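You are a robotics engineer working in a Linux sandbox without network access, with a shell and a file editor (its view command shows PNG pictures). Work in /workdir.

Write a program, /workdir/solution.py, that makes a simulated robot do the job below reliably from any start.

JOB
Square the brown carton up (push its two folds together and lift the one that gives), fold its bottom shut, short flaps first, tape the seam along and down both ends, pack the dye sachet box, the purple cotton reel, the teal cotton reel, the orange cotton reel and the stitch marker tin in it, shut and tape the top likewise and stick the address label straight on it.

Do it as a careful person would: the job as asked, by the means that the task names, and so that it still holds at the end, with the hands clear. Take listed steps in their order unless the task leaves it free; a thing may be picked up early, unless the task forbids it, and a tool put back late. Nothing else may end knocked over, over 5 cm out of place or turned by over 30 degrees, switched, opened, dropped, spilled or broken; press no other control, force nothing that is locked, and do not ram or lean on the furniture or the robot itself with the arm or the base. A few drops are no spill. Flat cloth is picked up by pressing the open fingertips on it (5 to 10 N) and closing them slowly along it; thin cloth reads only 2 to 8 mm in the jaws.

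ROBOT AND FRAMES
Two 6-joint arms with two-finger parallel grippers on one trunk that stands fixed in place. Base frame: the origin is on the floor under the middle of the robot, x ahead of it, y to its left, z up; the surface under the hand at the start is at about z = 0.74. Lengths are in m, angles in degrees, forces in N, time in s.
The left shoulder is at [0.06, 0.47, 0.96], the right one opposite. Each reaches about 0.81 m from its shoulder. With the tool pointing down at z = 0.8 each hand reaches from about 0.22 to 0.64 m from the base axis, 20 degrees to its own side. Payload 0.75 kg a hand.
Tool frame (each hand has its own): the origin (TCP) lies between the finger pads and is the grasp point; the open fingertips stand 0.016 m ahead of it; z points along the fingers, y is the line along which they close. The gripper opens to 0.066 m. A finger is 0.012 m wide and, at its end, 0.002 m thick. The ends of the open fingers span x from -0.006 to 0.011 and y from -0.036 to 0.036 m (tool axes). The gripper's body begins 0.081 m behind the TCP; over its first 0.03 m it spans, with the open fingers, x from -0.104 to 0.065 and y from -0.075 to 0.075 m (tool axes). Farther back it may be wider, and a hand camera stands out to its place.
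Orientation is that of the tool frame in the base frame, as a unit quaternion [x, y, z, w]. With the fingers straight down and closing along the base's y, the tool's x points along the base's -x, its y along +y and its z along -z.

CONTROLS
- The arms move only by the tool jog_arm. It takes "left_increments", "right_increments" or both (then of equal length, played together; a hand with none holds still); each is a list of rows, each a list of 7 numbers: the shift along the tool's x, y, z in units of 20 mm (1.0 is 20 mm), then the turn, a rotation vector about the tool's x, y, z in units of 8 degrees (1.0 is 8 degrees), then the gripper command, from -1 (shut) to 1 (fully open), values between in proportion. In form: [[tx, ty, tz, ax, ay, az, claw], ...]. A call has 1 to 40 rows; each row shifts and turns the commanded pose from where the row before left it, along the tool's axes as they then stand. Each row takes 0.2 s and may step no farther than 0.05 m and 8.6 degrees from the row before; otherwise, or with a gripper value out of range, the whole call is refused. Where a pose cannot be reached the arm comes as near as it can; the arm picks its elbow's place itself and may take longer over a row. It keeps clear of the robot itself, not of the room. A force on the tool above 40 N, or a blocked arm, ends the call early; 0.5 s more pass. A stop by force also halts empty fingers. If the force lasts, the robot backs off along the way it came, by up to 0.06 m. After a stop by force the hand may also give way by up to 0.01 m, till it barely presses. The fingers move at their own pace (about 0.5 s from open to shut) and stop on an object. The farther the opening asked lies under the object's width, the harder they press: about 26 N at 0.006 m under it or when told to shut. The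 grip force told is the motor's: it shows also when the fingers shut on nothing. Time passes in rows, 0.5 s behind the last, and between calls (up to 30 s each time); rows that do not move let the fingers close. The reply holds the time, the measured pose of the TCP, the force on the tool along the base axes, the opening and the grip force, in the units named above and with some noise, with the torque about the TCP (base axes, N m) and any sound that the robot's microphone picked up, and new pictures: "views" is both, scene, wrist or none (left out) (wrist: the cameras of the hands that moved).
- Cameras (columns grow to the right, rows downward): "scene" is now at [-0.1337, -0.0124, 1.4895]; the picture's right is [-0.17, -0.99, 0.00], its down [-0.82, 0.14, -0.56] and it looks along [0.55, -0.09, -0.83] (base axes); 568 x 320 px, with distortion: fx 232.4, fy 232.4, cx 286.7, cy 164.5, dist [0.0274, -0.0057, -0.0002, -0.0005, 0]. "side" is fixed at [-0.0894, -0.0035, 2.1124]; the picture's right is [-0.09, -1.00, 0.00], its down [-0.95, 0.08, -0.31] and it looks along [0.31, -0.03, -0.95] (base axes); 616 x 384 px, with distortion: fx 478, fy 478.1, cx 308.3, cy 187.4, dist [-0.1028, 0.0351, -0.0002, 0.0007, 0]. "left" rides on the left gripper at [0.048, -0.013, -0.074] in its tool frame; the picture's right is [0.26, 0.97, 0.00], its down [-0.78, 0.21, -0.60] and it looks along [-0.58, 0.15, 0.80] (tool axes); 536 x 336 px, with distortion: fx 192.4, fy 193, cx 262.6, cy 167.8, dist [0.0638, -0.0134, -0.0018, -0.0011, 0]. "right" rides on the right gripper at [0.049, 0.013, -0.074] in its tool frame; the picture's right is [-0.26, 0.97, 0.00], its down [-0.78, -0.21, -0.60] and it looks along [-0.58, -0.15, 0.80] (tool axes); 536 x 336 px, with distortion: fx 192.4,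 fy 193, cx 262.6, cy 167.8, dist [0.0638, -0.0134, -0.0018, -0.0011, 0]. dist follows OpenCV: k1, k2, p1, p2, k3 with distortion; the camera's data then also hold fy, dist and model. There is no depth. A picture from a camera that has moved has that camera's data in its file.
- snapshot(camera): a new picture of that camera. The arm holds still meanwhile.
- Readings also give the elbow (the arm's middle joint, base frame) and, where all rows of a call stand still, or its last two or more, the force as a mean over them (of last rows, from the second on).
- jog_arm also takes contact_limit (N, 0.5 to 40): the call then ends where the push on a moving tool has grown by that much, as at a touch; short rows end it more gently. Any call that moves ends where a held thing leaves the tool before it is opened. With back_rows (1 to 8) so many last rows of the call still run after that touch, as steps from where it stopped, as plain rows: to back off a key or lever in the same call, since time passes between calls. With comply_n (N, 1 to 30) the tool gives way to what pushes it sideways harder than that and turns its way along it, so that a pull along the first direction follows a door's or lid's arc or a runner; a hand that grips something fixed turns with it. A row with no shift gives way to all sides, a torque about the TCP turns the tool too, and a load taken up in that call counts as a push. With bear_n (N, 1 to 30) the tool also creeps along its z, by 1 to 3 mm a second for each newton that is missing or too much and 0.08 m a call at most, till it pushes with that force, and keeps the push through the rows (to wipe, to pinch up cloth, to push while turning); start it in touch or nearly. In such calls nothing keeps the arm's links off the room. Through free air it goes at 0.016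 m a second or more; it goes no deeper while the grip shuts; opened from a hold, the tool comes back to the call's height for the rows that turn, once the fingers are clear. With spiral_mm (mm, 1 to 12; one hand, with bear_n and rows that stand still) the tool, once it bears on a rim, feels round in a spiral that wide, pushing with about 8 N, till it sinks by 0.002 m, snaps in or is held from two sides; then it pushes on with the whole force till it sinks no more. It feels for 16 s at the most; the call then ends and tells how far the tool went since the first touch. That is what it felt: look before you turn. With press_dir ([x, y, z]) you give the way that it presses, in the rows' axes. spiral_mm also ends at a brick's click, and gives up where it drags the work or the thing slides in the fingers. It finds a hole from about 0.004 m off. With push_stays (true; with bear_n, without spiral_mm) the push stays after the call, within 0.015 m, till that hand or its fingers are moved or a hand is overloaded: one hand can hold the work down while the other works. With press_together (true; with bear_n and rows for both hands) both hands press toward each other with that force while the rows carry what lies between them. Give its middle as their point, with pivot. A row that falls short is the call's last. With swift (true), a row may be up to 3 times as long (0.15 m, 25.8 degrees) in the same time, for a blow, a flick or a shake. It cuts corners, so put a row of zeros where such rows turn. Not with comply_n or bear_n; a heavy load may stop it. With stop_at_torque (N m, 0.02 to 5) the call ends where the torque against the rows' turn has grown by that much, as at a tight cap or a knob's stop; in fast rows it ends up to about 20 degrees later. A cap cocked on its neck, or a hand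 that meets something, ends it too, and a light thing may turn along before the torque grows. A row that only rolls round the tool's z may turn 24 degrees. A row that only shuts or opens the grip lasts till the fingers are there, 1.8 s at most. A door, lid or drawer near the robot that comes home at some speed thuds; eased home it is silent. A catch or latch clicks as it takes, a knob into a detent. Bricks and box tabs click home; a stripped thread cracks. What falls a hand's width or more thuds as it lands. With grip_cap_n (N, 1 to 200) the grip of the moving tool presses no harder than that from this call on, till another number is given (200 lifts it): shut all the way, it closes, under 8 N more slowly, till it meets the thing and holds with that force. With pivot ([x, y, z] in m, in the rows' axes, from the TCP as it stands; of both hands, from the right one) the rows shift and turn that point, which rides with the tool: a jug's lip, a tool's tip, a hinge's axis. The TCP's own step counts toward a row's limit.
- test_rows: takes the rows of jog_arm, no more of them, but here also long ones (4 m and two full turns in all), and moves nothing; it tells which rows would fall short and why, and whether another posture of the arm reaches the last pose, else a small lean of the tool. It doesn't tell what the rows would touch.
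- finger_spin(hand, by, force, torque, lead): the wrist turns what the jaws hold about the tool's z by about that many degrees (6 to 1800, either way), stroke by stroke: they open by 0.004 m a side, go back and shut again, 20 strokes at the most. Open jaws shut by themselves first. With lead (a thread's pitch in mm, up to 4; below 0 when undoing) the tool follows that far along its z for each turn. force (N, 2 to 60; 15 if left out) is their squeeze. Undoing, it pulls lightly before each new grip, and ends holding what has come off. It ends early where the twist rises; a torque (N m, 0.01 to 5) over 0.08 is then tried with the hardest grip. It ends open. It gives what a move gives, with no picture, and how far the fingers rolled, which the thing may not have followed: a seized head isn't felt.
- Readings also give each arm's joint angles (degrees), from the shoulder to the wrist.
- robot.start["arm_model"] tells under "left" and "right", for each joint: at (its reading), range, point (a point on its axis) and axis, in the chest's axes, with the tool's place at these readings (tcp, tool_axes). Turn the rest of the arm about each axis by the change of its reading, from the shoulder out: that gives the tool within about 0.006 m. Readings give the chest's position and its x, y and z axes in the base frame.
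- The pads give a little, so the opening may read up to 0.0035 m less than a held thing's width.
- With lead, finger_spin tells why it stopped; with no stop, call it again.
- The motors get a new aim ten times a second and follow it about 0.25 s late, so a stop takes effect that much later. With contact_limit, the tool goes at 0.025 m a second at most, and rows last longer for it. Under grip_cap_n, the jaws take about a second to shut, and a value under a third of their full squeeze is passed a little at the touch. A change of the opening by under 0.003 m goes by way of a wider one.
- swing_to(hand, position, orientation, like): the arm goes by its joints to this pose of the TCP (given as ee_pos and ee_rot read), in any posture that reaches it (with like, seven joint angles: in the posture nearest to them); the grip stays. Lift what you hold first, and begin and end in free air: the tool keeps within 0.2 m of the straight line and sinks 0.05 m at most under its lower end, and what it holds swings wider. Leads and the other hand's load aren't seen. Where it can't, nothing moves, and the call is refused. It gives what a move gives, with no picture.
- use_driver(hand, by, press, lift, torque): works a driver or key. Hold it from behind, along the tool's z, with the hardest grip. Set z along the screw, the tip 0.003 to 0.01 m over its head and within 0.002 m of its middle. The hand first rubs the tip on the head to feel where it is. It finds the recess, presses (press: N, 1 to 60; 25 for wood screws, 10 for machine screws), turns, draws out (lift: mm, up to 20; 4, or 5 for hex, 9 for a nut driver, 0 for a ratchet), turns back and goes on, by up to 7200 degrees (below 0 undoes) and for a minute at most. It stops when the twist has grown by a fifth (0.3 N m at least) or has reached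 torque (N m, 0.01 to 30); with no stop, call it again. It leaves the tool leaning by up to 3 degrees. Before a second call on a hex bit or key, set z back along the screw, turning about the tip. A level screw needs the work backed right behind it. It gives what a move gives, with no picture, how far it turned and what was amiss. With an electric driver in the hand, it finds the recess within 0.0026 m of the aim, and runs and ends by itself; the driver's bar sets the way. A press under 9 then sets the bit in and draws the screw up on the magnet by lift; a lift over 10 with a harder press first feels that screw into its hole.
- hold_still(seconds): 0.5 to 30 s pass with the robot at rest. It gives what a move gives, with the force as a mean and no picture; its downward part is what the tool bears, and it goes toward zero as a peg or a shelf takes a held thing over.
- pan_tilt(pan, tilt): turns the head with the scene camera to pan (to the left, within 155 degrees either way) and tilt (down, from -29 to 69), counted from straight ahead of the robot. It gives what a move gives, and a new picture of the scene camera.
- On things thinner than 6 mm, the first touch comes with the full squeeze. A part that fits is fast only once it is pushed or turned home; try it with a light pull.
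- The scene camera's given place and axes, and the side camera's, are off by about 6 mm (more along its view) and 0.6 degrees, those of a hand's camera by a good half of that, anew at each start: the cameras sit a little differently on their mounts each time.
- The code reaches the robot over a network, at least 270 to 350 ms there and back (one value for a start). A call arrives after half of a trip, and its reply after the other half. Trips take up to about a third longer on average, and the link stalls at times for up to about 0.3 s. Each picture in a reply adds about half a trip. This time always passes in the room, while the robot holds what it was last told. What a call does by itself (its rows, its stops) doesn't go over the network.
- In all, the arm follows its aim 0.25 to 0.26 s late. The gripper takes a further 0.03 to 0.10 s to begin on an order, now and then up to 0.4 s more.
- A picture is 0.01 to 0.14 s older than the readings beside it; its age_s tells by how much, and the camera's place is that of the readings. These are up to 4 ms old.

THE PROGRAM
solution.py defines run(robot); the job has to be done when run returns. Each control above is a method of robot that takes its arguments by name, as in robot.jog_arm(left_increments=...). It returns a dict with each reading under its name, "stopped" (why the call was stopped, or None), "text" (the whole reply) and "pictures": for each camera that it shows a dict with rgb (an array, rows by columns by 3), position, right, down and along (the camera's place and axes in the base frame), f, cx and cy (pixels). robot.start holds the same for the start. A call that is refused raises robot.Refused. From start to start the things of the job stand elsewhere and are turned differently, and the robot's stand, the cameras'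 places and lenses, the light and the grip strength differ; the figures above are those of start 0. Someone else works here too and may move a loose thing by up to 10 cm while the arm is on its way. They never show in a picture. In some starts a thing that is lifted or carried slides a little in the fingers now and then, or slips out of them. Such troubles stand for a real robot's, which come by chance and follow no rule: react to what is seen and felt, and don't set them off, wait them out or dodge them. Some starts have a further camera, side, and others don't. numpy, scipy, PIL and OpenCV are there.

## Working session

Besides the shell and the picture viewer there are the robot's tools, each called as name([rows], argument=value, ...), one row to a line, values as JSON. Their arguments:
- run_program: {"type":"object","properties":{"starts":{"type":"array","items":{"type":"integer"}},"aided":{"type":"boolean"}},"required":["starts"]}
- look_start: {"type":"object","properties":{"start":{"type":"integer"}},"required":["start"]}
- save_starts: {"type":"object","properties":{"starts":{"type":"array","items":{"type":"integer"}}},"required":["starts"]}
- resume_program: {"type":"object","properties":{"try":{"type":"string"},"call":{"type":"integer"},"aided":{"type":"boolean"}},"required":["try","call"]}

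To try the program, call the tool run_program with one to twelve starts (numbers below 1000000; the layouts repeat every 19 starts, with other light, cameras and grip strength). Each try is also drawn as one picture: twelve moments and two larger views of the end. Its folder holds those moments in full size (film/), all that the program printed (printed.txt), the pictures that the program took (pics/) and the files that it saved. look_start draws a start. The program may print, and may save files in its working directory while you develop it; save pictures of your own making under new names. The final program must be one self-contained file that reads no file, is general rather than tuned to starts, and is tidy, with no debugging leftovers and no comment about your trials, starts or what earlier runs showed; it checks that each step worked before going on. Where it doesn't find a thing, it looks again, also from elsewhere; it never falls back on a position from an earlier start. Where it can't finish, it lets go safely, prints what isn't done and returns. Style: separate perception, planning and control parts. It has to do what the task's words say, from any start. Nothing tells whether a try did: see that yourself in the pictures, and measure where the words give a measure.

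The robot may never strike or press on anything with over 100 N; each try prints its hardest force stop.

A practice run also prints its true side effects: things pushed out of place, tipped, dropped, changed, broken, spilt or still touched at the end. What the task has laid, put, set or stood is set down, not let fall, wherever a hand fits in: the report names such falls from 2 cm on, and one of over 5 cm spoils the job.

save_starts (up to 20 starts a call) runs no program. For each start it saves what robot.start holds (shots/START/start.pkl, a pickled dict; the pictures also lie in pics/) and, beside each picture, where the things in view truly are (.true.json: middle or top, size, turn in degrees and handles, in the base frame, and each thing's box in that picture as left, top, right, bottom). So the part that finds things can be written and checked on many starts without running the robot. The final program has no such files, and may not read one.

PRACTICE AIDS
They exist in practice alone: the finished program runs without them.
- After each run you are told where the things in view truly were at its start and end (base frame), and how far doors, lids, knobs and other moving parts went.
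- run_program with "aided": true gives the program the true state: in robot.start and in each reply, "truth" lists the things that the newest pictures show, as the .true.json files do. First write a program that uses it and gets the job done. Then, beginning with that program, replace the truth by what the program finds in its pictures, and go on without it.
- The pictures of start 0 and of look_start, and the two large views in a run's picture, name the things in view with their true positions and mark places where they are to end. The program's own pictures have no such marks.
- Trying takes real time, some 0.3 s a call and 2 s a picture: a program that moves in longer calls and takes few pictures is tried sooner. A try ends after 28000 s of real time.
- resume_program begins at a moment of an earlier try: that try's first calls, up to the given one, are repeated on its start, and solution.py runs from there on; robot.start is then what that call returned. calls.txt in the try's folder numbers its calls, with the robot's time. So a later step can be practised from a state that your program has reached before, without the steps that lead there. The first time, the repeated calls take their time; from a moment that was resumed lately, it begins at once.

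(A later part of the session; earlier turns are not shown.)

```bash
cd /workdir && cat dev/src/1_geometry.py
```

```text
"""Erect a flat carton, tape its bottom, pack it, tape its top and label it.

Lengths are in metres, angles in degrees and forces in newtons. A pose is a 4 x 4 matrix,
in the base frame unless its name says otherwise. The file has five parts: geometry,
perception, planning, control, and the steps of the job.
"""
import itertools
from dataclasses import dataclass, field, replace
from functools import cached_property

import cv2
import numpy as np
from scipy.optimize import least_squares
from scipy.spatial.transform import Rotation


class Failure(Exception):
    """Something did not work out; the message says what."""


class Unreachable(Failure):
    """An arm cannot take a pose."""


class Stopped(Failure):
    """The robot ended a move early."""


# ======================================================================================
# Geometry
# ======================================================================================

X, Y, Z = np.eye(3)


def sin(degrees):
    return np.sin(np.radians(degrees))


def cos(degrees):
    return np.cos(np.radians(degrees))


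def wrap(degrees, period=360):
    return (degrees + period / 2) % period - period / 2


def length(vector):
    return np.linalg.norm(vector, axis=-1)


def unit(vector):
    return np.asarray(vector, float) / length(vector)


def shift(x=0.0, y=0.0, z=0.0):
    pose = np.eye(4)
    pose[:3, 3] = x, y, z
    return pose


def spin(vector):
    """The turn by a rotation vector."""
    pose = np.eye(4)
    pose[:3, :3] = cv2.Rodrigues(np.radians(np.asarray(vector, float)))[0]
    return pose


def turn(axis, degrees):
    return spin(unit(axis) * degrees)


def twist(pose):
    """The rotation vector of a pose."""
    return np.degrees(Rotation.from_matrix(pose[:3, :3]).as_rotvec())


def inverse(pose):
    result = np.eye(4)
    result[:3, :3] = pose[:3, :3].T
    result[:3, 3] = -pose[:3, :3].T @ pose[:3, 3]
    return result


def apply(pose, points):
    return np.asarray(points, float) @ pose[:3, :3].T + pose[:3, 3]


def origin(pose):
    return pose[:3, 3]


def heading(pose):
    """The direction of a pose's x axis, seen from above."""
    return np.degrees(np.arctan2(pose[1, 0], pose[0, 0]))


def placed(x, y, z, yaw=0.0):
    return shift(x, y, z) @ turn(Z, yaw)


def aimed(point, z_axis, x_towards):
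    """The pose at a point with the given z axis, its x axis as near to x_towards as may be."""
    z_axis = unit(z_axis)
    x_axis = unit(x_towards - z_axis * (z_axis @ x_towards))
    pose = shift(*point)
    pose[:3, :3] = np.column_stack([x_axis, np.cross(z_axis, x_axis), z_axis])
    return pose


def blend(first, second, share):
    pose = first @ spin(share * twist(inverse(first) @ second))
    pose[:3, 3] = origin(first) + share * (origin(second) - origin(first))
    return pose


def apart(first, second):
    """Distance and angle between two poses."""
    return length(origin(second) - origin(first)), length(twist(inverse(first) @ second))


def grid(*axes):
    return np.array(list(itertools.product(*axes)), float)


# ---- The robot -----------------------------------------------------------------------

SIDES = ("left", "right")
OUTWARD = {"left": 1.0, "right": -1.0}
SHOULDER = {side: np.array([0.06, 0.47 * OUTWARD[side], 0.96]) for side in SIDES}
UPPER_ARM, FOREARM, WRIST_TO_TCP = np.hypot(0.3, 0.06), 0.3, 0.2
ELBOW_KINK = np.degrees(np.arctan2(0.06, 0.3))
JOINT_RANGE = np.array([[-170, -100, 28, -170, 8, -171], [170, 66, 174, 170, 122, 171]], float)
FLANGE_TO_TOOL = aimed((WRIST_TO_TCP, 0, 0), X, -Z)
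FULL_OPENING = 0.066
FINGERTIP = 0.016
CAMERA_PLACE = {side: np.array([0.0485, -0.013 * OUTWARD[side], -0.074]) for side in SIDES}
CAMERA_AXIS = {side: unit([-0.58, 0.15 * OUTWARD[side], 0.8]) for side in SIDES}


def chain(side, joints):
    """The TCP's pose, the six joint axes and a point on each of them."""
    sense = -OUTWARD[side]
    base = shift(*SHOULDER[side]) @ spin(Z * sense * joints[0])
    elbow = origin(base @ spin(Y * (joints[1] + ELBOW_KINK)) @ shift(z=UPPER_ARM))
    forearm = base @ spin(Y * (joints[1] + joints[2] - 90))
    forearm[:3, 3] = wrist = elbow + FOREARM * forearm[:3, 0]
    rolled = forearm @ spin(X * sense * joints[3])
    bent = rolled @ spin(Y * joints[4])
    axes = [sense * Z, base[:3, 1], base[:3, 1], sense * forearm[:3, 0], rolled[:3, 1], sense * bent[:3, 0]]
    points = [SHOULDER[side], SHOULDER[side], elbow, wrist, wrist, wrist]
    return bent @ spin(X * sense * joints[5]) @ FLANGE_TO_TOOL, np.array(axes), np.array(points)


def tool_pose(side, joints):
    return chain(side, joints)[0]


def joints_for(side, pose):
    """The joint angles for a TCP pose, elbow up and wrist bent down, regardless of their range."""
    sense = -OUTWARD[side]
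    wrist = origin(pose) - WRIST_TO_TCP * pose[:3, 2] - SHOULDER[side]
    span = min(length(wrist), UPPER_ARM + FOREARM - 1e-6)
    at_shoulder = np.arccos(np.clip((UPPER_ARM**2 + span**2 - FOREARM**2) / (2 * UPPER_ARM * span), -1, 1))
    at_elbow = np.arccos((UPPER_ARM**2 + FOREARM**2 - span**2) / (2 * UPPER_ARM * FOREARM))
    bearing = np.degrees(np.arctan2(wrist[1], wrist[0]))
    lift = np.degrees(np.arctan2(length(wrist[:2]), wrist[2]) - at_shoulder) - ELBOW_KINK
    elbow = 180 - np.degrees(at_elbow) + ELBOW_KINK
    rest = (spin(Z * bearing) @ spin(Y * (lift + elbow - 90))).T[:3, :3] @ pose[:3, :3] @ FLANGE_TO_TOOL[:3, :3].T
    roll, bend, last = np.degrees([np.arctan2(rest[1, 0], -rest[2, 0]), np.arccos(np.clip(rest[0, 0], -1, 1)),
                                   np.arctan2(rest[0, 1], rest[0, 2])])
    return np.array([sense * bearing, lift, elbow, sense * roll, bend, sense * last])


def joint_margin(joints):
    """Degrees left to the nearest end of a joint's range; negative beyond it."""
    return min(np.min(joints - JOINT_RANGE[0]), np.min(JOINT_RANGE[1] - joints))


def hand_points(opening=FULL_OPENING):
    """Points on the outside of a gripper, in its tool frame."""
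    half = opening / 2
    return np.vstack([
        grid((-0.006, 0.011), (-half - 0.003, half + 0.003), (FINGERTIP,)),
        grid((-0.016, 0.018), (-half - 0.017, half + 0.017), (-0.017,)),
        grid((-0.028, 0.028), (-half - 0.035, half + 0.035), (-0.05,)),
        grid((-0.018, 0.018), (-0.075, 0.075), (-0.081, -0.1)),
        grid((-0.03, 0.03), (-0.035, 0.035), (-0.081, -0.14, -0.2)),
        grid((-0.104, -0.065), (-0.022, 0.022), (-0.1, -0.145)),
        grid((0.065,), (-0.02, 0.02), (-0.074, -0.095)),
    ])


def fingertips(point, pointing, x_towards):
    """The TCP pose that has the middle between the fingertips at a point."""
    return aimed(point, pointing, x_towards) @ shift(z=-FINGERTIP)


# ---- The things of the job -----------------------------------------------------------

TABLE = 0.74

CARD = 0.003
HALF_LENGTH, HALF_WIDTH = 0.113, 0.078
WALL, FLAP = 0.101, 0.076
FLAT_SKEW = 2.0

REEL, TIN = (0.049, 0.049, 0.042), (0.049, 0.049, 0.026)
ITEMS = {"dye sachet box": (0.075, 0.04, 0.03), "purple cotton reel": REEL, "teal cotton reel": REEL,
         "orange cotton reel": REEL, "stitch marker tin": TIN}

LABEL_HEIGHT, LABEL_LENGTH, LABEL_WIDTH = 0.815, 0.114, 0.076

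# The tape gun's frame: x along the handle towards the roller, z along the roll's axle.
GUN_HALF_THICKNESS = 0.029
GUN_HUB, GUN_HANDLE, GUN_ROLLER = np.array([[0.04, 0.007, 0], [-0.093, -0.017, 0], [0.139, -0.048, 0]])
ROLL_RADIUS, ROLLER_RADIUS = 0.055, 0.015


@dataclass(frozen=True)
class Box:
    """A block, by the pose of its middle and its half sizes."""
    pose: np.ndarray
    half: np.ndarray

    def corners(self):
        return apply(self.pose, grid((-1, 1), (-1, 1), (-1, 1)) * self.half)

    def distance(self, points):
        """How far points are from the block; negative inside it."""
        beyond = np.abs(apply(inverse(self.pose), points)) - self.half
        return length(np.maximum(beyond, 0)) + np.minimum(beyond.max(axis=-1), 0)

    def hit(self, eye, points):
        """Which of the rays from eye through the points meet the block."""
        local = inverse(self.pose)
        start = apply(local, eye)
        rays = apply(local, points) - start + 1e-12
        near, far = (-self.half - start) / rays, (self.half - start) / rays
        return np.minimum(near, far).max(axis=-1) < np.maximum(near, far).min(axis=-1)


def block(pose, size):
    """A block of the given size that stands on a pose."""
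    return Box(pose @ shift(z=size[2] / 2), np.array(size) / 2)


@dataclass(frozen=True)
class Carton:
    """The carton as a tube of four walls with a flap at both ends of each.

    Its frame has x along the long walls and z through the tube. Skew is the angle between
    a long and a short wall. The flaps of the upper (+z) and lower end are listed for the
    walls at -y, +x, +y, -x, by how far they are folded in.
    """
    pose: np.ndarray
    skew: float = 90.0
    upper: tuple = (0.0, 0.0, 0.0, 0.0)
    lower: tuple = (0.0, 0.0, 0.0, 0.0)

    @property
    def rim(self):
        """The frame in the middle of the upper end, level with the outside of its shut flaps."""
        return self.pose @ shift(z=WALL / 2 + CARD / 2)

    def folds(self):
        """The four folds between the walls, at mid-height and on the inside, in the carton's frame."""
        long, short = (HALF_LENGTH - CARD) * X, (HALF_WIDTH - CARD) * (cos(self.skew) * X + sin(self.skew) * Y)
        return np.array([-long - short, long - short, long + short, -long + short])

    def panels(self):
        folds, boxes = self.folds(), []
        for index, (start, end) in enumerate(zip(folds, np.roll(folds, -1, axis=0))):
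            span = length(end - start)
            wall = self.pose @ aimed((start + end) / 2, Z, end - start) @ shift(y=-CARD / 2)
            boxes.append(Box(wall, np.array([span, CARD, WALL]) / 2))
            hinge = WALL / 2 - CARD * (index % 2)
            for way, angle in ((1, self.upper[index]), (-1, self.lower[index])):
                flap = wall @ shift(z=way * hinge) @ turn(X, -way * angle) @ shift(z=way * FLAP / 2)
                boxes.append(Box(flap, np.array([span - 2 * CARD, CARD, FLAP]) / 2))
        return boxes


def lying_carton(x, y, yaw, skew=FLAT_SKEW):
    """The tube lying on a long wall, with the middle of that wall at (x, y)."""
    across = HALF_WIDTH - CARD
    return Carton(placed(x, y, TABLE + CARD, yaw) @ shift(across * cos(skew), 0, across * sin(skew)) @ turn(X, 90), skew)
```

```bash
cd /workdir && cat dev/src/2_perception.py
```

```text
# ======================================================================================
# Perception
# ======================================================================================

TABLE_COLOUR = np.array([0.8, 0.92, 1.0])
WORKTOP = grid(np.arange(0.24, 0.5, 0.01), np.arange(-0.5, 0.3, 0.01), (TABLE,))


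def ramp(value, low, high):
    """0 at low and 1 at high, linear between them."""
    return np.clip((value - low) / (high - low), 0, 1).astype(np.float32)


class Shot:
    """One picture with its camera. Until calibrated, the camera is where the robot says."""

    def __init__(self, name, picture, joints=None):
        self.name, self.joints, self.rgb = name, joints, picture["rgb"]
        self.pose = aimed(picture["position"], picture["along"], np.array(picture["right"]))
        self.mount = self.pose if joints is None else inverse(tool_pose(name, joints)) @ self.pose
        self.focal = np.array([picture["f"], picture.get("fy", picture["f"])])
        self.centre = np.array([picture["cx"], picture["cy"]])
        self.distortion = picture.get("dist", (0.0,) * 5)
        self.gains = np.ones(3)

    @property
    def eye(self):
        return origin(self.pose)

    def locate(self, offsets, mount_error):
        """Moves the camera to where the arm's joint offsets and the error of its mount put it."""
        carrier = np.eye(4) if self.joints is None else tool_pose(self.name, self.joints + offsets)
        self.pose = carrier @ self.mount @ shift(*mount_error[:3]) @ spin(mount_error[3:])

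    def project(self, points):
        local = (points - self.eye) @ self.pose[:3, :3]
        x, y = np.moveaxis(local[..., :2] / np.maximum(local[..., 2:], 1e-3), -1, 0)
        k1, k2, p1, p2, k3 = self.distortion
        r2 = np.minimum(x * x + y * y, 3.5)
        radial = 1 + r2 * (k1 + r2 * (k2 + r2 * k3))
        bent = [x * radial + 2 * p1 * x * y + p2 * (r2 + 2 * x * x), y * radial + p1 * (r2 + 2 * y * y) + 2 * p2 * x * y]
        return np.stack(bent, axis=-1) * self.focal + self.centre

    def shows(self, points):
        pixels = self.project(points)
        inside = np.all((pixels >= 1) & (pixels <= np.array(self.rgb.shape[1::-1]) - 2), axis=-1)
        return inside & ((points - self.eye) @ self.pose[:3, 2] > 0.02)

    def read(self, channel, pixels):
        """A channel's values at the given pixels, of any array shape."""
        table = np.float32(pixels).reshape(-1, pixels.shape[-2], 2)
        values = cv2.remap(channel, table, None, cv2.INTER_LINEAR, borderMode=cv2.BORDER_REPLICATE)
        return values.reshape(pixels.shape[:-1] + channel.shape[2:])

    def at(self, channel, points):
        """A channel's values at points in space; 0 where they are out of the picture."""
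        return self.read(channel, self.project(points)) * self.shows(points)

    def table_colour(self):
        """The colour that the bare table has in this picture."""
        colours = self.read(np.float32(self.rgb), self.project(WORKTOP[self.shows(WORKTOP)]))
        total = colours.sum(axis=1)
        pale = (total > 0.7 * np.percentile(total, 80)) & (colours[:, 0] - colours[:, 2] < 0.07 * total)
        return np.median(colours[pale], axis=0)

    @cached_property
    def colour(self):
        """The picture, smoothed and balanced so that the table has its true colour."""
        return cv2.GaussianBlur(np.float32(self.rgb * self.gains), (0, 0), 0.7)

    @cached_property
    def light(self):
        return self.colour.mean(axis=2)

    @cached_property
    def warmth(self):
        """About 0.2 on card, 0 on white and grey, and -0.07 on the table."""
        return (self.colour[..., 0] - self.colour[..., 2]) / (3 * self.light + 0.15)

    @cached_property
    def card(self):
        """1 on card, -1 on other light things, 0 on dark ones, which may hide card."""
        return ramp(self.warmth, 0.06, 0.12) * ramp(self.light, 0.1, 0.2) \
            - ramp(self.warmth, 0.08, 0.02) * ramp(self.light, 0.45, 0.6)

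    @cached_property
    def hues(self):
        """For each colour that the things have, how much a pixel is of it, from 0 to 1."""
        red, green, blue = np.moveaxis(self.colour / (3 * self.light[..., None] + 0.15), -1, 0)
        lit = ramp(self.light, 0.35, 0.5)
        hues = {"purple": ramp(np.minimum(red, blue) - green, 0.02, 0.08),
                "teal": ramp(np.minimum(green, blue) - red, 0.09, 0.17) * ramp(self.light, 0.2, 0.3),
                "orange": ramp(red - blue, 0.18, 0.3) * ramp(green - blue, 0.05, 0.1),
                "red": ramp(red - green, 0.12, 0.22) * ramp(np.abs(green - blue), 0.09, 0.05),
                "bright": ramp(self.light, 0.5, 0.9)}
        plain = 1 - np.maximum.reduce([hues[name] for name in ("purple", "teal", "orange", "red")])
        paleness = ramp(self.warmth, -0.062, -0.035)
        hues["white"] = paleness * ramp(self.warmth, 0.1, 0.06) * plain * ramp(self.light, 0.45, 0.65)
        hues["table"] = (1 - paleness) * plain * lit
        return hues


# ---- Finding a shape in views from above ---------------------------------------------

class Chart:
    """A square grid of cells on a level plane, onto which pictures and shapes are drawn."""

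    def __init__(self, centre, half, cell):
        self.centre, self.cell, self.middle = np.array(centre, float), cell, int(round(half / cell))
        steps = np.arange(-self.middle, self.middle + 1) * cell
        self.points = self.centre + np.stack([*np.meshgrid(steps, steps), np.zeros((len(steps),) * 2)], axis=-1)

    def shadow(self, boxes, eye):
        """The cells that blocks cover as seen from eye."""
        mask = np.zeros(self.points.shape[:2], np.uint8)
        for box in boxes:
            rays = box.corners() - eye
            spots = eye + rays * ((self.centre[2] - eye[2]) / np.minimum(rays[:, 2], -0.02))[:, None]
            cells = ((spots - self.centre)[:, :2] / self.cell + self.middle) * 16
            cv2.fillConvexPoly(mask, cv2.convexHull(np.int32(np.round(cells))), 1, shift=4)
        return np.float32(mask)


def correlate(values, template):
    return cv2.filter2D(values, -1, template, borderType=cv2.BORDER_CONSTANT)


@dataclass(frozen=True)
class Patch:
    """A level part of a pattern, and how much each hue seen there speaks for the thing.

    It is the band from inner to outer round a rectangle, which may be as small as a point.
    """
    height: float
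    hues: dict
    outer: float
    inner: float = -1.0
    half: tuple = (0.0, 0.0)
    centre: tuple = (0.0, 0.0)

    def stencil(self, chart, yaw):
        beyond = np.abs(apply(turn(Z, -yaw), chart.points)[..., :2] - self.centre) - self.half
        distance = length(np.maximum(beyond, 0)) + np.minimum(beyond.max(axis=-1), 0)
        cover = ramp(np.minimum(self.outer - distance, distance - self.inner), -chart.cell / 2, chart.cell / 2)
        return cover / cover.sum()

    def size(self):
        return length(self.centre) + length(self.half) + self.outer


def solid_pattern(height, hues, radius=0.0, half=(0.0, 0.0)):
    """A thing of the given hues that stands by itself on the table."""
    inside = {**{hue: 0.3 for hue in hues}, "table": -0.3}
    around = {**{hue: -0.2 for hue in hues}, "table": 0.2}
    return [patch for level in (TABLE, TABLE + height)
            for patch in (Patch(level, inside, radius, half=half), Patch(level, around, radius + 0.012, radius, half))]


def reel_pattern(hue):
    top, radius = TABLE + REEL[2], REEL[0] / 2
    return [Patch(top, {hue: 0.5, "white": -0.2, "table": -0.5}, radius, 0.016), Patch(top, {hue: -0.3, "white": 0.2}, 0.015),
            Patch(TABLE + REEL[2] / 2, {hue: 0.3, "table": -0.3}, radius),
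            Patch(TABLE + REEL[2] / 2, {hue: -0.3, "table": 0.2}, radius + 0.025, radius + 0.01)]


def dye_box_pattern():
    long, short, height = ITEMS["dye sachet box"]
    half = (long / 2, short / 2)
    return solid_pattern(height, ("white", "purple"), half=half) + [Patch(TABLE + height, {"purple": 0.5}, 0, half=half)]


LABEL_HALF = (LABEL_LENGTH / 2, LABEL_WIDTH / 2)
PATTERNS = {
    "purple cotton reel": reel_pattern("purple"),
    "teal cotton reel": reel_pattern("teal"),
    "orange cotton reel": reel_pattern("orange"),
    "dye sachet box": dye_box_pattern(),
    "stitch marker tin": solid_pattern(TIN[2], ("white",), radius=TIN[0] / 2),
    "address label": [Patch(LABEL_HEIGHT, {"white": 0.4, "table": -0.4}, 0, half=LABEL_HALF),
                      Patch(LABEL_HEIGHT, {"bright": 0.6}, 0, -0.007, LABEL_HALF),
                      Patch(LABEL_HEIGHT, {"bright": -0.6, "white": -0.1}, 0.01, 0, LABEL_HALF)],
    "tape gun": [Patch(TABLE + 0.055, {"red": 0.4, "orange": -0.3, "table": -0.3}, 0.038, centre=GUN_HUB[:2]),
                 Patch(TABLE + 0.055, {"orange": 0.3, "red": -0.3, "table": -0.3}, ROLL_RADIUS, 0.039, centre=GUN_HUB[:2]),
                 Patch(TABLE + 0.03, {"red": 0.4, "table": -0.4}, 0, half=(0.06, 0.0115), centre=GUN_HANDLE[:2]),
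                 Patch(TABLE + 0.03, {"red": -0.3}, 0.02, 0, (0.06, 0.0115), GUN_HANDLE[:2])],
    "leaflet": [Patch(TABLE, {"white": 0.6, "table": -0.6}, 0, half=(0.01, 0.21), centre=(0.01, 0)),
                Patch(TABLE, {"white": -0.6, "table": 0.4}, 0, half=(0.01, 0.21), centre=(-0.01, 0)),
                Patch(TABLE, {"white": -0.2}, 0, half=(0.01, 0.02), centre=(0.01, 0.235)),
                Patch(TABLE, {"white": -0.2}, 0, half=(0.01, 0.02), centre=(0.01, -0.235))],
}
TURNS = {"dye sachet box": range(-90, 90, 10), "address label": range(-42, 43, 6), "tape gun": range(-60, 61, 5),
         "leaflet": range(-30, 31, 3)}


def match(shots, pattern, centre, radius, yaws, cell, avoid=()):
    """The pose on the table where a pattern fits the pictures best, and its best score in any one of them."""
    size = max(patch.size() for patch in pattern)
    chart, stencil = Chart((*centre[:2], TABLE), radius + size, cell), Chart((0, 0, 0), size + cell, cell)
    allowed = length(chart.points - chart.centre) <= radius
    for box in avoid:
        allowed &= box.distance(chart.points + 0.01 * Z) > 0
    steepness = [ramp((shot.eye[2] - TABLE) / length(chart.points - shot.eye), 0.5, 0.65) for shot in shots]
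    views = []
    for patch in pattern:
        level = chart.points + (patch.height - TABLE) * Z
        views.append([shot.at(sum(weight * shot.hues[hue] for hue, weight in patch.hues.items()), level) * steep
                      for shot, steep in zip(shots, steepness)])
    best = (-np.inf, None, None)
    for yaw in yaws:
        score = sum(correlate(np.float32(sum(seen)), patch.stencil(stencil, yaw)) for patch, seen in zip(pattern, views))
        index = np.unravel_index(np.argmax(np.where(allowed, score, -np.inf)), allowed.shape)
        best = max(best, (score[index], index, yaw), key=lambda entry: entry[0])
    _, index, yaw = best
    singly = sum(np.array([correlate(np.float32(view), patch.stencil(stencil, yaw))[index] for view in seen])
                 for patch, seen in zip(pattern, views))
    return placed(*chart.points[index], yaw), singly.max()


def find(shots, name, centre, radius, avoid=()):
    """Where the named thing stands within radius of centre and outside the avoided blocks, or None."""
    yaws = TURNS.get(name, (0,))
    pose, _ = match(shots, PATTERNS[name], centre, radius, yaws, 0.004, avoid)
    yaws = heading(pose) + np.linspace(-0.75, 0.75, 7) * (yaws[1] - yaws[0]) if name in TURNS else yaws
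    pose, score = match(shots, PATTERNS[name], origin(pose), 0.008, yaws, 0.001 if name != "leaflet" else 0.003)
    find.score = score
    return pose if score > 0.35 else None


def search_carton(shots, carton, radius, turns):
    """The carton shifted by up to radius and turned by one of the turns to where most card shows."""
    centre = origin(carton.pose)
    chart, stencil = Chart(centre, 0.3 + radius, 0.005), Chart(centre, 0.3, 0.005)
    views = [shot.at(shot.card, chart.points) for shot in shots]
    within = length(chart.points - centre) <= radius
    best = (-np.inf, carton)
    for angle in turns:
        turned = replace(carton, pose=placed(*centre, angle) @ shift(*-centre) @ carton.pose)
        panels, score = turned.panels(), 0
        for shot, view in zip(shots, views):
            inside = stencil.shadow(panels, shot.eye)
            border = cv2.dilate(inside, np.ones((9, 9))) - inside
            score = score + correlate(view, (inside - border) / max(inside.sum(), 1))
        cell = np.unravel_index(np.argmax(np.where(within, score, -np.inf)), within.shape)
        if score[cell] > best[0]:
            best = (score[cell], replace(turned, pose=shift(*chart.points[cell] - centre) @ turned.pose))
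    return best[1]


# ---- Fitting a model of blocks to the outline of the card ----------------------------

def edge_points(boxes, spacing=0.008):
    """Points along the long edges of blocks: the block's index, the point in its frame, the edge's axis."""
    index, local, axis = [], [], []
    for number, box in enumerate(boxes):
        for along in np.flatnonzero(box.half > spacing):
            shares = [(-1, 1)] * 3
            shares[along] = np.linspace(-0.9, 0.9, int(2 * box.half[along] / spacing))
            points = grid(*shares) * box.half
            index += [number] * len(points)
            axis += [along] * len(points)
            local.append(points)
    return np.array(index), np.vstack(local), np.array(axis)


def place_points(boxes, index, local):
    poses = np.array([box.pose for box in boxes])[index]
    return np.einsum("nij,nj->ni", poses[:, :3, :3], local) + poses[:, :3, 3]


@dataclass
class Outline:
    """Points of a model's outline in a picture, and where along its normals the card was seen to end."""
    index: np.ndarray
    local: np.ndarray
    normal: np.ndarray
    seen: np.ndarray

    def misfit(self, shot, boxes):
        """In pixels."""
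        return np.sum((shot.project(place_points(boxes, self.index, self.local)) - self.seen) * self.normal, axis=1)


def trace_outline(shot, boxes, reach):
    """Looks for the end of the card within reach pixels of the model's outline."""
    index, local, axis = edge_points(boxes)
    points = place_points(boxes, index, local)
    poses = np.array([box.pose for box in boxes])[index]
    outward = np.cross(points - shot.eye, poses[np.arange(len(axis)), :3, axis])
    outward *= (np.sign(np.sum(outward * (points - poses[:, :3, 3]), axis=1)) / (length(outward) + 1e-9))[:, None]
    pixel = length(points - shot.eye)[:, None] / shot.focal[0]
    keep = shot.shows(points)
    for probe, box in itertools.product((points + 0.0002 * outward, points + 4 * pixel * outward), boxes):
        keep &= ~box.hit(shot.eye, probe)
    if not keep.any():
        return Outline(index[keep], local[keep], np.zeros((0, 2)), np.zeros((0, 2)))
    start = shot.project(points[keep])
    tangent = shot.project(points[keep] + 1e-3 * poses[np.arange(len(axis)), :3, axis][keep]) - start
    normal = tangent[:, ::-1] * (-1, 1) / (length(tangent)[:, None] + 1e-9)
    normal *= np.sign(np.sum((shot.project((points + 1e-3 * outward)[keep]) - start) * normal, axis=1))[:, None]
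    steps = np.arange(-reach - 3, reach + 4)
    lines = start[:, None] + steps[:, None] * normal[:, None]
    warmth, card = shot.read(shot.warmth, lines), shot.read(shot.card, lines)
    slope = warmth[:, 2:-4] - warmth[:, 4:-2]
    merit = slope * (card[:, :-6] > 0.5) * (card[:, 6:] < -0.5) * (1 - 0.5 * np.abs(steps[3:-3]) / reach)
    row, best = np.arange(len(start)), np.clip(merit.argmax(axis=1), 1, 2 * reach - 1)
    before, peak, after = (slope[row, best + step] for step in (-1, 0, 1))
    fine = np.clip(0.5 * (before - after) / np.minimum(before - 2 * peak + after, -1e-6), -0.5, 0.5)
    found = merit[row, best] > 0.02
    seen = start + (best - reach + fine)[:, None] * normal
    return Outline(index[keep][found], local[keep][found], normal[found], seen[found])


def fit_outline(shots, build, spread, reaches, noise=3.0):
    """The parameters that bring a model's outline onto the card's in all pictures.

    build(parameters) returns the model's blocks and may move the cameras. The parameters
    start at 0 and are expected to be within spread. Returns them, and for each picture
    the misfits of its outline points.
    """
    x = np.zeros(len(spread))
    for reach in reaches:
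        boxes = build(x * spread)
        outlines = [trace_outline(shot, boxes, reach) for shot in shots]

        def misfits(values):
            model = build(values * spread)
            return [outline.misfit(shot, model) for shot, outline in zip(shots, outlines)]

        first = np.concatenate(misfits(x))
        slopes = np.column_stack([np.concatenate(misfits(x + 0.01 * axis)) - first for axis in np.eye(len(x))]) / 0.01
        step = np.zeros(len(x))
        for scale in np.geomspace(reach, max(0.7, reach / 6), 6):
            weighted = slopes.T / (noise**2 * (1 + ((first + slopes @ step) / scale)**2))
            step = -np.linalg.solve(weighted @ slopes + np.eye(len(x)), weighted @ first + x)
        x += step
    return x * spread, misfits(x)


def agreement(shots, carton):
    """The share of card among what shows of the carton's model, and of other things just outside it."""
    chart = Chart(origin(carton.pose), 0.3, 0.003)
    panels, inner, outer = carton.panels(), [], []
    for shot in shots:
        view, inside = shot.at(shot.card, chart.points), chart.shadow(panels, shot.eye)
        inner.append(view[cv2.erode(inside, np.ones((3, 3))) > 0])
        outer.append(-view[cv2.dilate(inside, np.ones((13, 13))) > cv2.dilate(inside, np.ones((5, 5)))])
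    return tuple(np.sum(values > 0.5) / max(np.sum(np.abs(values) > 0.5), 50) for values in map(np.concatenate, (inner, outer)))


def nudged(carton, x, y, yaw):
    """The carton shifted on the table and turned about its middle."""
    centre = origin(carton.pose)
    return replace(carton, pose=placed(*centre + (x, y, 0), yaw) @ shift(*-centre) @ carton.pose)


# ---- Calibration ---------------------------------------------------------------------

@dataclass
class Calibration:
    """How the arms' joints and the cameras differ from what the robot tells, and the cameras' colour gains."""
    offsets: dict = field(default_factory=lambda: {name: np.zeros(6) for name in SIDES + ("scene",)})
    mounts: dict = field(default_factory=lambda: {name: np.zeros(6) for name in SIDES + ("scene",)})
    gains: dict = field(default_factory=dict)

    def balance(self, shots):
        """Sets the gains of the shots' cameras from the colour of the table."""
        for name in {shot.name for shot in shots}:
            self.gains[name] = TABLE_COLOUR / np.median([shot.table_colour() for shot in shots if shot.name == name], axis=0)

    def correct(self, shot):
        shot.locate(self.offsets[shot.name], self.mounts[shot.name])
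        shot.gains = self.gains.get(shot.name, shot.gains)
        return shot

    def solve(self, shots, flat):
        """Fits offsets and mounts to the flat carton's outline; returns that carton and the misfits."""
        joint, mount = [0.8] * 3 + [2.5] * 3, [0.003] * 3 + [0.35] * 3
        spread = np.array([0.02, 0.02, 3] + 2 * (joint + mount) + [0.006] * 3 + [0.6] * 3)

        def build(values):
            self.offsets["left"], self.mounts["left"], self.offsets["right"], self.mounts["right"], \
                self.mounts["scene"] = values[3:].reshape(5, 6)
            for shot in shots:
                self.correct(shot)
            return nudged(flat, *values[:3]).panels()

        values, misfits = fit_outline(shots, build, spread, (40, 24, 12, 6, 3))
        return nudged(flat, *values[:3]), misfits
```

```bash
cd /workdir && cat dev/src/3_planning.py dev/src/4_control.py dev/src/5_job.py
```

```text
# ======================================================================================
# Planning
# ======================================================================================

# The longest step and the largest turn of one row.
BRISK, STEADY, GENTLE = (0.035, 7.0), (0.015, 5.0), (0.006, 3.0)
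SAFE_HEIGHT = 0.95
DOWN = aimed((0, 0, 0), -Z, -X)
HOME = {side: shift(0.3, 0.58 * OUTWARD[side], 1.06) @ DOWN for side in SIDES}


@dataclass(frozen=True)
class Goal:
    """A TCP pose, the force to exert there at a point of the tool frame, and the opening.

    An opening of None keeps the one before.
    """
    pose: np.ndarray
    push: np.ndarray = field(default_factory=lambda: np.zeros(3))
    contact: np.ndarray = field(default_factory=lambda: np.zeros(3))
    opening: float | None = None


@dataclass(frozen=True)
class Load:
    """A held thing: its weight, and its centre and outline in the tool frame."""
    weight: float
    centre: np.ndarray
    points: np.ndarray


# ---- Paths ---------------------------------------------------------------------------

def path_margin(side, poses):
    """The least joint margin along a path; negative also where a joint would have to wrap round."""
    joints = np.array([joints_for(side, pose) for pose in poses])
    if len(joints) > 1 and np.abs(np.diff(joints, axis=0)).max() > 180:
        return -180.0
    return min(joint_margin(row) for row in joints)


def check_path(side, poses, start_joints):
    """Raises unless the arm can follow the poses; it may come back from beyond its range."""
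    allowed = min(0.0, joint_margin(start_joints) - 1)
    if path_margin(side, poses) < allowed or np.abs(joints_for(side, poses[0]) - start_joints).max() > 180:
        raise Unreachable(f"the {side} arm cannot reach {np.round(origin(poses[-1]), 2)}")


def straight_rows(starts, paths, pace):
    """One goal per row along straight lines; the hands pass their goals together."""
    paths = {side: path if isinstance(path, list) else [path] for side, path in paths.items()}
    rows = {side: [] for side in paths}
    now = dict(starts)
    for index in range(max(map(len, paths.values()))):
        ends = {}
        for side, path in paths.items():
            end = path[min(index, len(path) - 1)]
            end = end if isinstance(end, Goal) else Goal(end)
            ends[side] = replace(end, opening=now[side].opening) if end.opening is None else end
        count = int(max(max(*np.divide(apart(now[side].pose, end.pose), pace), length(end.push - now[side].push) / 3)
                        for side, end in ends.items())) + 1
        for side, end in ends.items():
            start = now[side]
            rows[side] += [replace(end, pose=blend(start.pose, end.pose, share),
                                   push=start.push + share * (end.push - start.push),
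                                   contact=end.contact if end.push.any() else start.contact)
                           for share in np.arange(1, count + 1) / count]
        now = ends
    return rows


def joint_rows(side, start, pose, floor, load=None):
    """One goal per row with all joints turning evenly, lifted where the hand would dip under floor."""
    outline = hand_points() if load is None else np.vstack([hand_points(), load.points])
    first, last = joints_for(side, start.pose), joints_for(side, pose)
    floor = min(floor, *(apply(end, outline)[:, 2].min() for end in (start.pose, pose)))
    probes = [tool_pose(side, first + share * (last - first)) for share in np.linspace(0, 1, 9)]
    count = int(sum(np.max(np.divide(apart(a, b), BRISK)) for a, b in itertools.pairwise(probes))) + 1
    rows = []
    for share in np.arange(1, count + 1) / count:
        step = tool_pose(side, first + share * (last - first))
        raised = shift(z=max(0.0, floor - apply(step, outline)[:, 2].min())) @ step
        if share == 1:
            step = pose
        elif joint_margin(joints_for(side, raised)) > 0:
            step = raised
        rows.append(Goal(step, opening=start.opening))
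    return rows


def viewpoint(side, eye, target, roll):
    """The TCP pose with the hand's camera at eye, looking at target, rolled about that line."""
    sight = aimed(eye, np.asarray(target) - eye, X + 0.01 * Y) @ turn(Z, roll)
    return sight @ inverse(aimed(CAMERA_PLACE[side], CAMERA_AXIS[side], -X))


def calibration_poses(side, target, count=8):
    """Poses that see the target from postures as different as may be, in an order with short ways."""
    poses = []
    for x, y, z, roll in grid((0.2, 0.28, 0.36), (-0.06, 0.04, 0.14, 0.24), (0.98, 1.06), range(0, 360, 30)):
        pose = viewpoint(side, np.array([x, target[1] + y * OUTWARD[side], z]), target, roll)
        hand, joints = apply(pose, hand_points()), joints_for(side, pose)
        easy = joint_margin(joints) > 12 and joints[2] < 135 and abs(joints[3]) < 110
        if easy and hand[:, 2].min() > 0.89 and hand[:, 0].max() < 0.5:
            poses.append(pose)
    if len(poses) < count:
        raise Unreachable(f"the {side} hand cannot look at the carton")
    joints = np.array([joints_for(side, pose) for pose in poses]) * (1, 1, 1, 1, 1, 0.5)
    home = joints_for(side, HOME[side]) * (1, 1, 1, 1, 1, 0.5)
    chosen = [np.argmin(length(joints - home))]
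    while len(chosen) < count:
        chosen.append(np.argmax(length(joints[:, None] - joints[chosen]).min(axis=1)))
    order = min(itertools.permutations(chosen),
                key=lambda way: np.abs(np.diff([home, *joints[list(way)], home], axis=0)).max(axis=1).sum())
    return [poses[index] for index in order]


def lookout(side, target, eyes, obstacles=(), near=None):
    """The pose nearest to near that sees the target from the first of the eyes that allows one."""
    near = joints_for(side, HOME[side] if near is None else near)
    for eye in eyes:
        poses = [viewpoint(side, np.array(eye, float), target, roll) for roll in range(0, 360, 15)]
        poses = [pose for pose in poses if joint_margin(joints_for(side, pose)) > 3
                 and all(box.distance(apply(pose, hand_points())).min() > 0.02 for box in obstacles)]
        if poses:
            return min(poses, key=lambda pose: length(joints_for(side, pose) - near))
    raise Unreachable(f"the {side} hand cannot look at {np.round(target, 2)}")


# ======================================================================================
# Control
# ======================================================================================

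# The joints are soft: degrees by which they give way under the arm's own weight, under
# friction, and for each newton metre that the tool exerts.
SAG = np.array([0.0, 1.68, 1.8, 5.9, 1.14, 0.0])
FRICTION = np.array([0.16, 0.21, 0.17, 0.17, 0.14, 0.12])
LOAD_FRICTION = np.array([0.0, 0.97, 0.71, 0.0, 1.3, 0.0])
SOFTNESS = np.array([0.74, 0.2, 0.2, 0.7, 0.3, 4.0])

ROW_SHIFT, ROW_TURN, CALL_ROWS = 0.02, 8.0, 40
LONGEST_ROW = (0.048, 8.3)


def lever(axes, points, place, force):
    """The torque about each joint of a force at a place."""
    return np.sum(np.cross(place - points, force) * axes, axis=1)


class Hand:
    """One arm: where it is meant to be, and the command that brings its soft joints there."""

    def __init__(self, side):
        self.side = side
        self.offsets = np.zeros(6)
        self.goal = None
        self.joints = None
        self.commanded = None
        self.sense = np.zeros(6)
        self.trim = np.zeros(6)
        self.load = None

    def yield_of(self, joints, goal):
        """Degrees by which each joint stays behind its command, and its band of friction."""
        pose, axes, points = chain(self.side, joints)
        weight = (1.155 * lever(axes, points, points[2], -Z) * (np.arange(6) < 2)
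                  + 0.064 * lever(axes, points, points[3], -Z)
                  + lever(axes, points, points[3] + 0.1 * pose[:3, 2], -Z))
        torque = lever(axes, points, apply(pose, goal.contact), goal.push)
        if self.load is not None:
            torque += lever(axes, points, apply(pose, self.load.centre), self.load.weight * Z)
        return SOFTNESS * torque - SAG * weight, FRICTION + LOAD_FRICTION * np.abs(weight)

    def command(self, goal):
        """Makes a goal the present one and returns the pose to command for it."""
        joints = joints_for(self.side, goal.pose)
        self.sense = np.clip(self.sense + 5 * (joints - self.joints), -1, 1)
        self.goal, self.joints = goal, joints
        behind, friction = self.yield_of(joints, goal)
        return tool_pose(self.side, joints - self.offsets + behind + self.sense * friction + self.trim)


class Arms:
    """Moves both arms along paths of goals, given in true base coordinates."""

    def __init__(self, robot):
        self.robot = robot
        self.reading = robot.start
        self.hands = {side: Hand(side) for side in SIDES}
        self.sounds = []
        for side, hand in self.hands.items():
            hand.goal = Goal(self.pose(side), opening=FULL_OPENING)
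            self._adopt_reading(side)

    # ---- Readings

    def read_pose(self, side):
        pose = shift(*self.reading[f"{side}_ee_pos"])
        pose[:3, :3] = Rotation.from_quat(self.reading[f"{side}_ee_rot"]).as_matrix()
        return pose

    def pose(self, side):
        """Where the TCP truly is."""
        return tool_pose(side, joints_for(side, self.read_pose(side)) + self.hands[side].offsets)

    def goal(self, side):
        return self.hands[side].goal

    def opening(self, side):
        return self.reading[f"{side}_opening"]

    def torque(self, side):
        return np.array(self.reading[f"{side}_wrist_torque"])

    def snapshot(self, camera):
        """A new picture, and the joint readings of the arm that carries its camera."""
        reply = self.robot.snapshot(camera=camera)
        joints = joints_for(camera, self.read_pose(camera)) if camera in SIDES else None
        return reply["pictures"][camera], joints

    # ---- Moves

    def turn_head(self, pan, tilt):
        self._call(self.robot.pan_tilt, pan=pan, tilt=tilt)

    def wait(self, seconds):
        self._call(self.robot.hold_still, seconds=seconds)

    def swing(self, side, pose):
        """Lets the robot find its own way through free air to a pose."""
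        hand = self.hands[side]
        hand.joints, hand.sense, hand.trim = joints_for(side, pose), np.zeros(6), np.zeros(6)
        target = hand.command(Goal(pose, opening=hand.goal.opening))
        self._call(self.robot.swing_to, hand=side, position=origin(target).tolist(),
                   orientation=Rotation.from_matrix(target[:3, :3]).as_quat().tolist(),
                   like=np.insert(hand.joints, 2, 0.0).tolist())
        hand.commanded = target

    def move(self, pace=BRISK, **paths):
        """Moves one hand or both in straight lines through the given goals or poses."""
        self._play(straight_rows({side: self.goal(side) for side in paths}, paths, pace))

    def travel(self, floor=SAFE_HEIGHT, **poses):
        """Moves one hand or both by their joints, no lower than floor on the way."""
        for side in poses:
            self.hands[side].trim = np.zeros(6)
        self._play({side: joint_rows(side, self.goal(side), pose, floor, self.hands[side].load)
                    for side, pose in poses.items()})

    def grip(self, rows=4, **openings):
        self._play({side: [replace(self.goal(side), opening=opening)] * rows for side, opening in openings.items()})

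    def settle(self, *sides, within=0.0012):
        """Trims the commands of hands in free air until they read as being at their goals."""
        for _ in range(3):
            off = [side for side in sides if apart(self.pose(side), self.goal(side).pose)[0] > within]
            if not off:
                return
            for side in off:
                hand = self.hands[side]
                error = np.clip(hand.joints - joints_for(side, self.pose(side)), -1.5, 1.5)
                hand.trim += error
                hand.sense = np.where(np.abs(error) > 0.05, np.sign(error), hand.sense)
            self._play({side: [self.goal(side)] * 2 for side in off})

    def _adopt_reading(self, side):
        """Takes the pose that a hand reads as its goal and command."""
        hand = self.hands[side]
        hand.goal = Goal(self.pose(side), opening=hand.goal.opening)
        hand.joints, hand.commanded = joints_for(side, hand.goal.pose), self.read_pose(side)
        hand.sense, hand.trim = np.zeros(6), np.zeros(6)

    def _call(self, control, **arguments):
        try:
            self.reading = control(**arguments)
        except self.robot.Refused as refusal:
            raise Unreachable(f"the robot refused a move ({refusal})") from refusal
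        for line in self.reading["text"].splitlines():
            if line.startswith("heard:"):
                self.sounds += [sound.strip() for sound in line[len("heard:"):].split(",")]

    def _play(self, rows):
        """Plays one goal per row for each hand, split further where the robot's limits ask for it."""
        for side, goals in rows.items():
            check_path(side, [goal.pose for goal in goals], self.hands[side].joints)
        increments = {side: [] for side in rows}
        for index in range(max(map(len, rows.values()))):
            goals = {side: path[min(index, len(path) - 1)] for side, path in rows.items()}
            spans = {side: (self.hands[side].commanded, self.hands[side].command(goal)) for side, goal in goals.items()}
            parts = int(max(np.max(np.divide(apart(*span), LONGEST_ROW)) for span in spans.values())) + 1
            for side, (start, end) in spans.items():
                stops = [blend(start, end, part / parts) for part in range(parts + 1)]
                for step in (inverse(a) @ b for a, b in itertools.pairwise(stops)):
                    claw = np.clip(2 * goals[side].opening / FULL_OPENING - 1, -1, 1)
                    increments[side].append([*origin(step) / ROW_SHIFT, *twist(step) / ROW_TURN, claw])
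                self.hands[side].commanded = end
        for first in range(0, len(increments[next(iter(rows))]), CALL_ROWS):
            self._call(self.robot.jog_arm, **{f"{side}_increments": np.array(table[first:first + CALL_ROWS]).tolist()
                                              for side, table in increments.items()})
            if self.reading["stopped"] or "out of reach" in self.reading["text"]:
                self._recover()

    def _recover(self):
        """After a move that ended early, makes both hands stay where they are."""
        reason = self.reading["stopped"] or "a pose was out of reach"
        for side in SIDES:
            self._adopt_reading(side)
        for side in SIDES:
            try:
                self.swing(side, self.goal(side).pose)
            except Unreachable:
                self._adopt_reading(side)
        raise Stopped(reason)


# ======================================================================================
# The job
# ======================================================================================

HEAD = (-10.0, 52.0)


class Job:
    def __init__(self, robot):
        self.arms = Arms(robot)
        self.calibration = Calibration()
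        self.carton = None

    def look(self, camera):
        return self.calibration.correct(Shot(camera, *self.arms.snapshot(camera)))

    def survey(self):
        arms = self.arms
        for side in SIDES:
            arms.swing(side, HOME[side])
        arms.grip(rows=1, left=FULL_OPENING, right=FULL_OPENING)
        arms.turn_head(*HEAD)
        shots = [self.look("scene")]
        self.calibration.balance(shots)
        flat = search_carton([self.calibration.correct(shots[0])], lying_carton(0.35, -0.1, -90), 0.25, range(-40, 41, 4))
        middle = origin(flat.pose)
        for side in SIDES:
            beside = np.array([0.38, middle[1] + 0.37 * OUTWARD[side], TABLE])
            poses = calibration_poses(side, middle + 0.04 * OUTWARD[side] * Y)
            for pose in poses + [lookout(side, beside, [beside + (-0.1, 0, 0.32)])]:
                arms.travel(**{side: pose})
                shots.append(self.look(side))
            arms.travel(**{side: HOME[side]})
        self.calibration.balance(shots)
        self.carton, misfits = self.calibration.solve(shots, flat)

    def steps(self):
        return [("survey", self.survey)]
```

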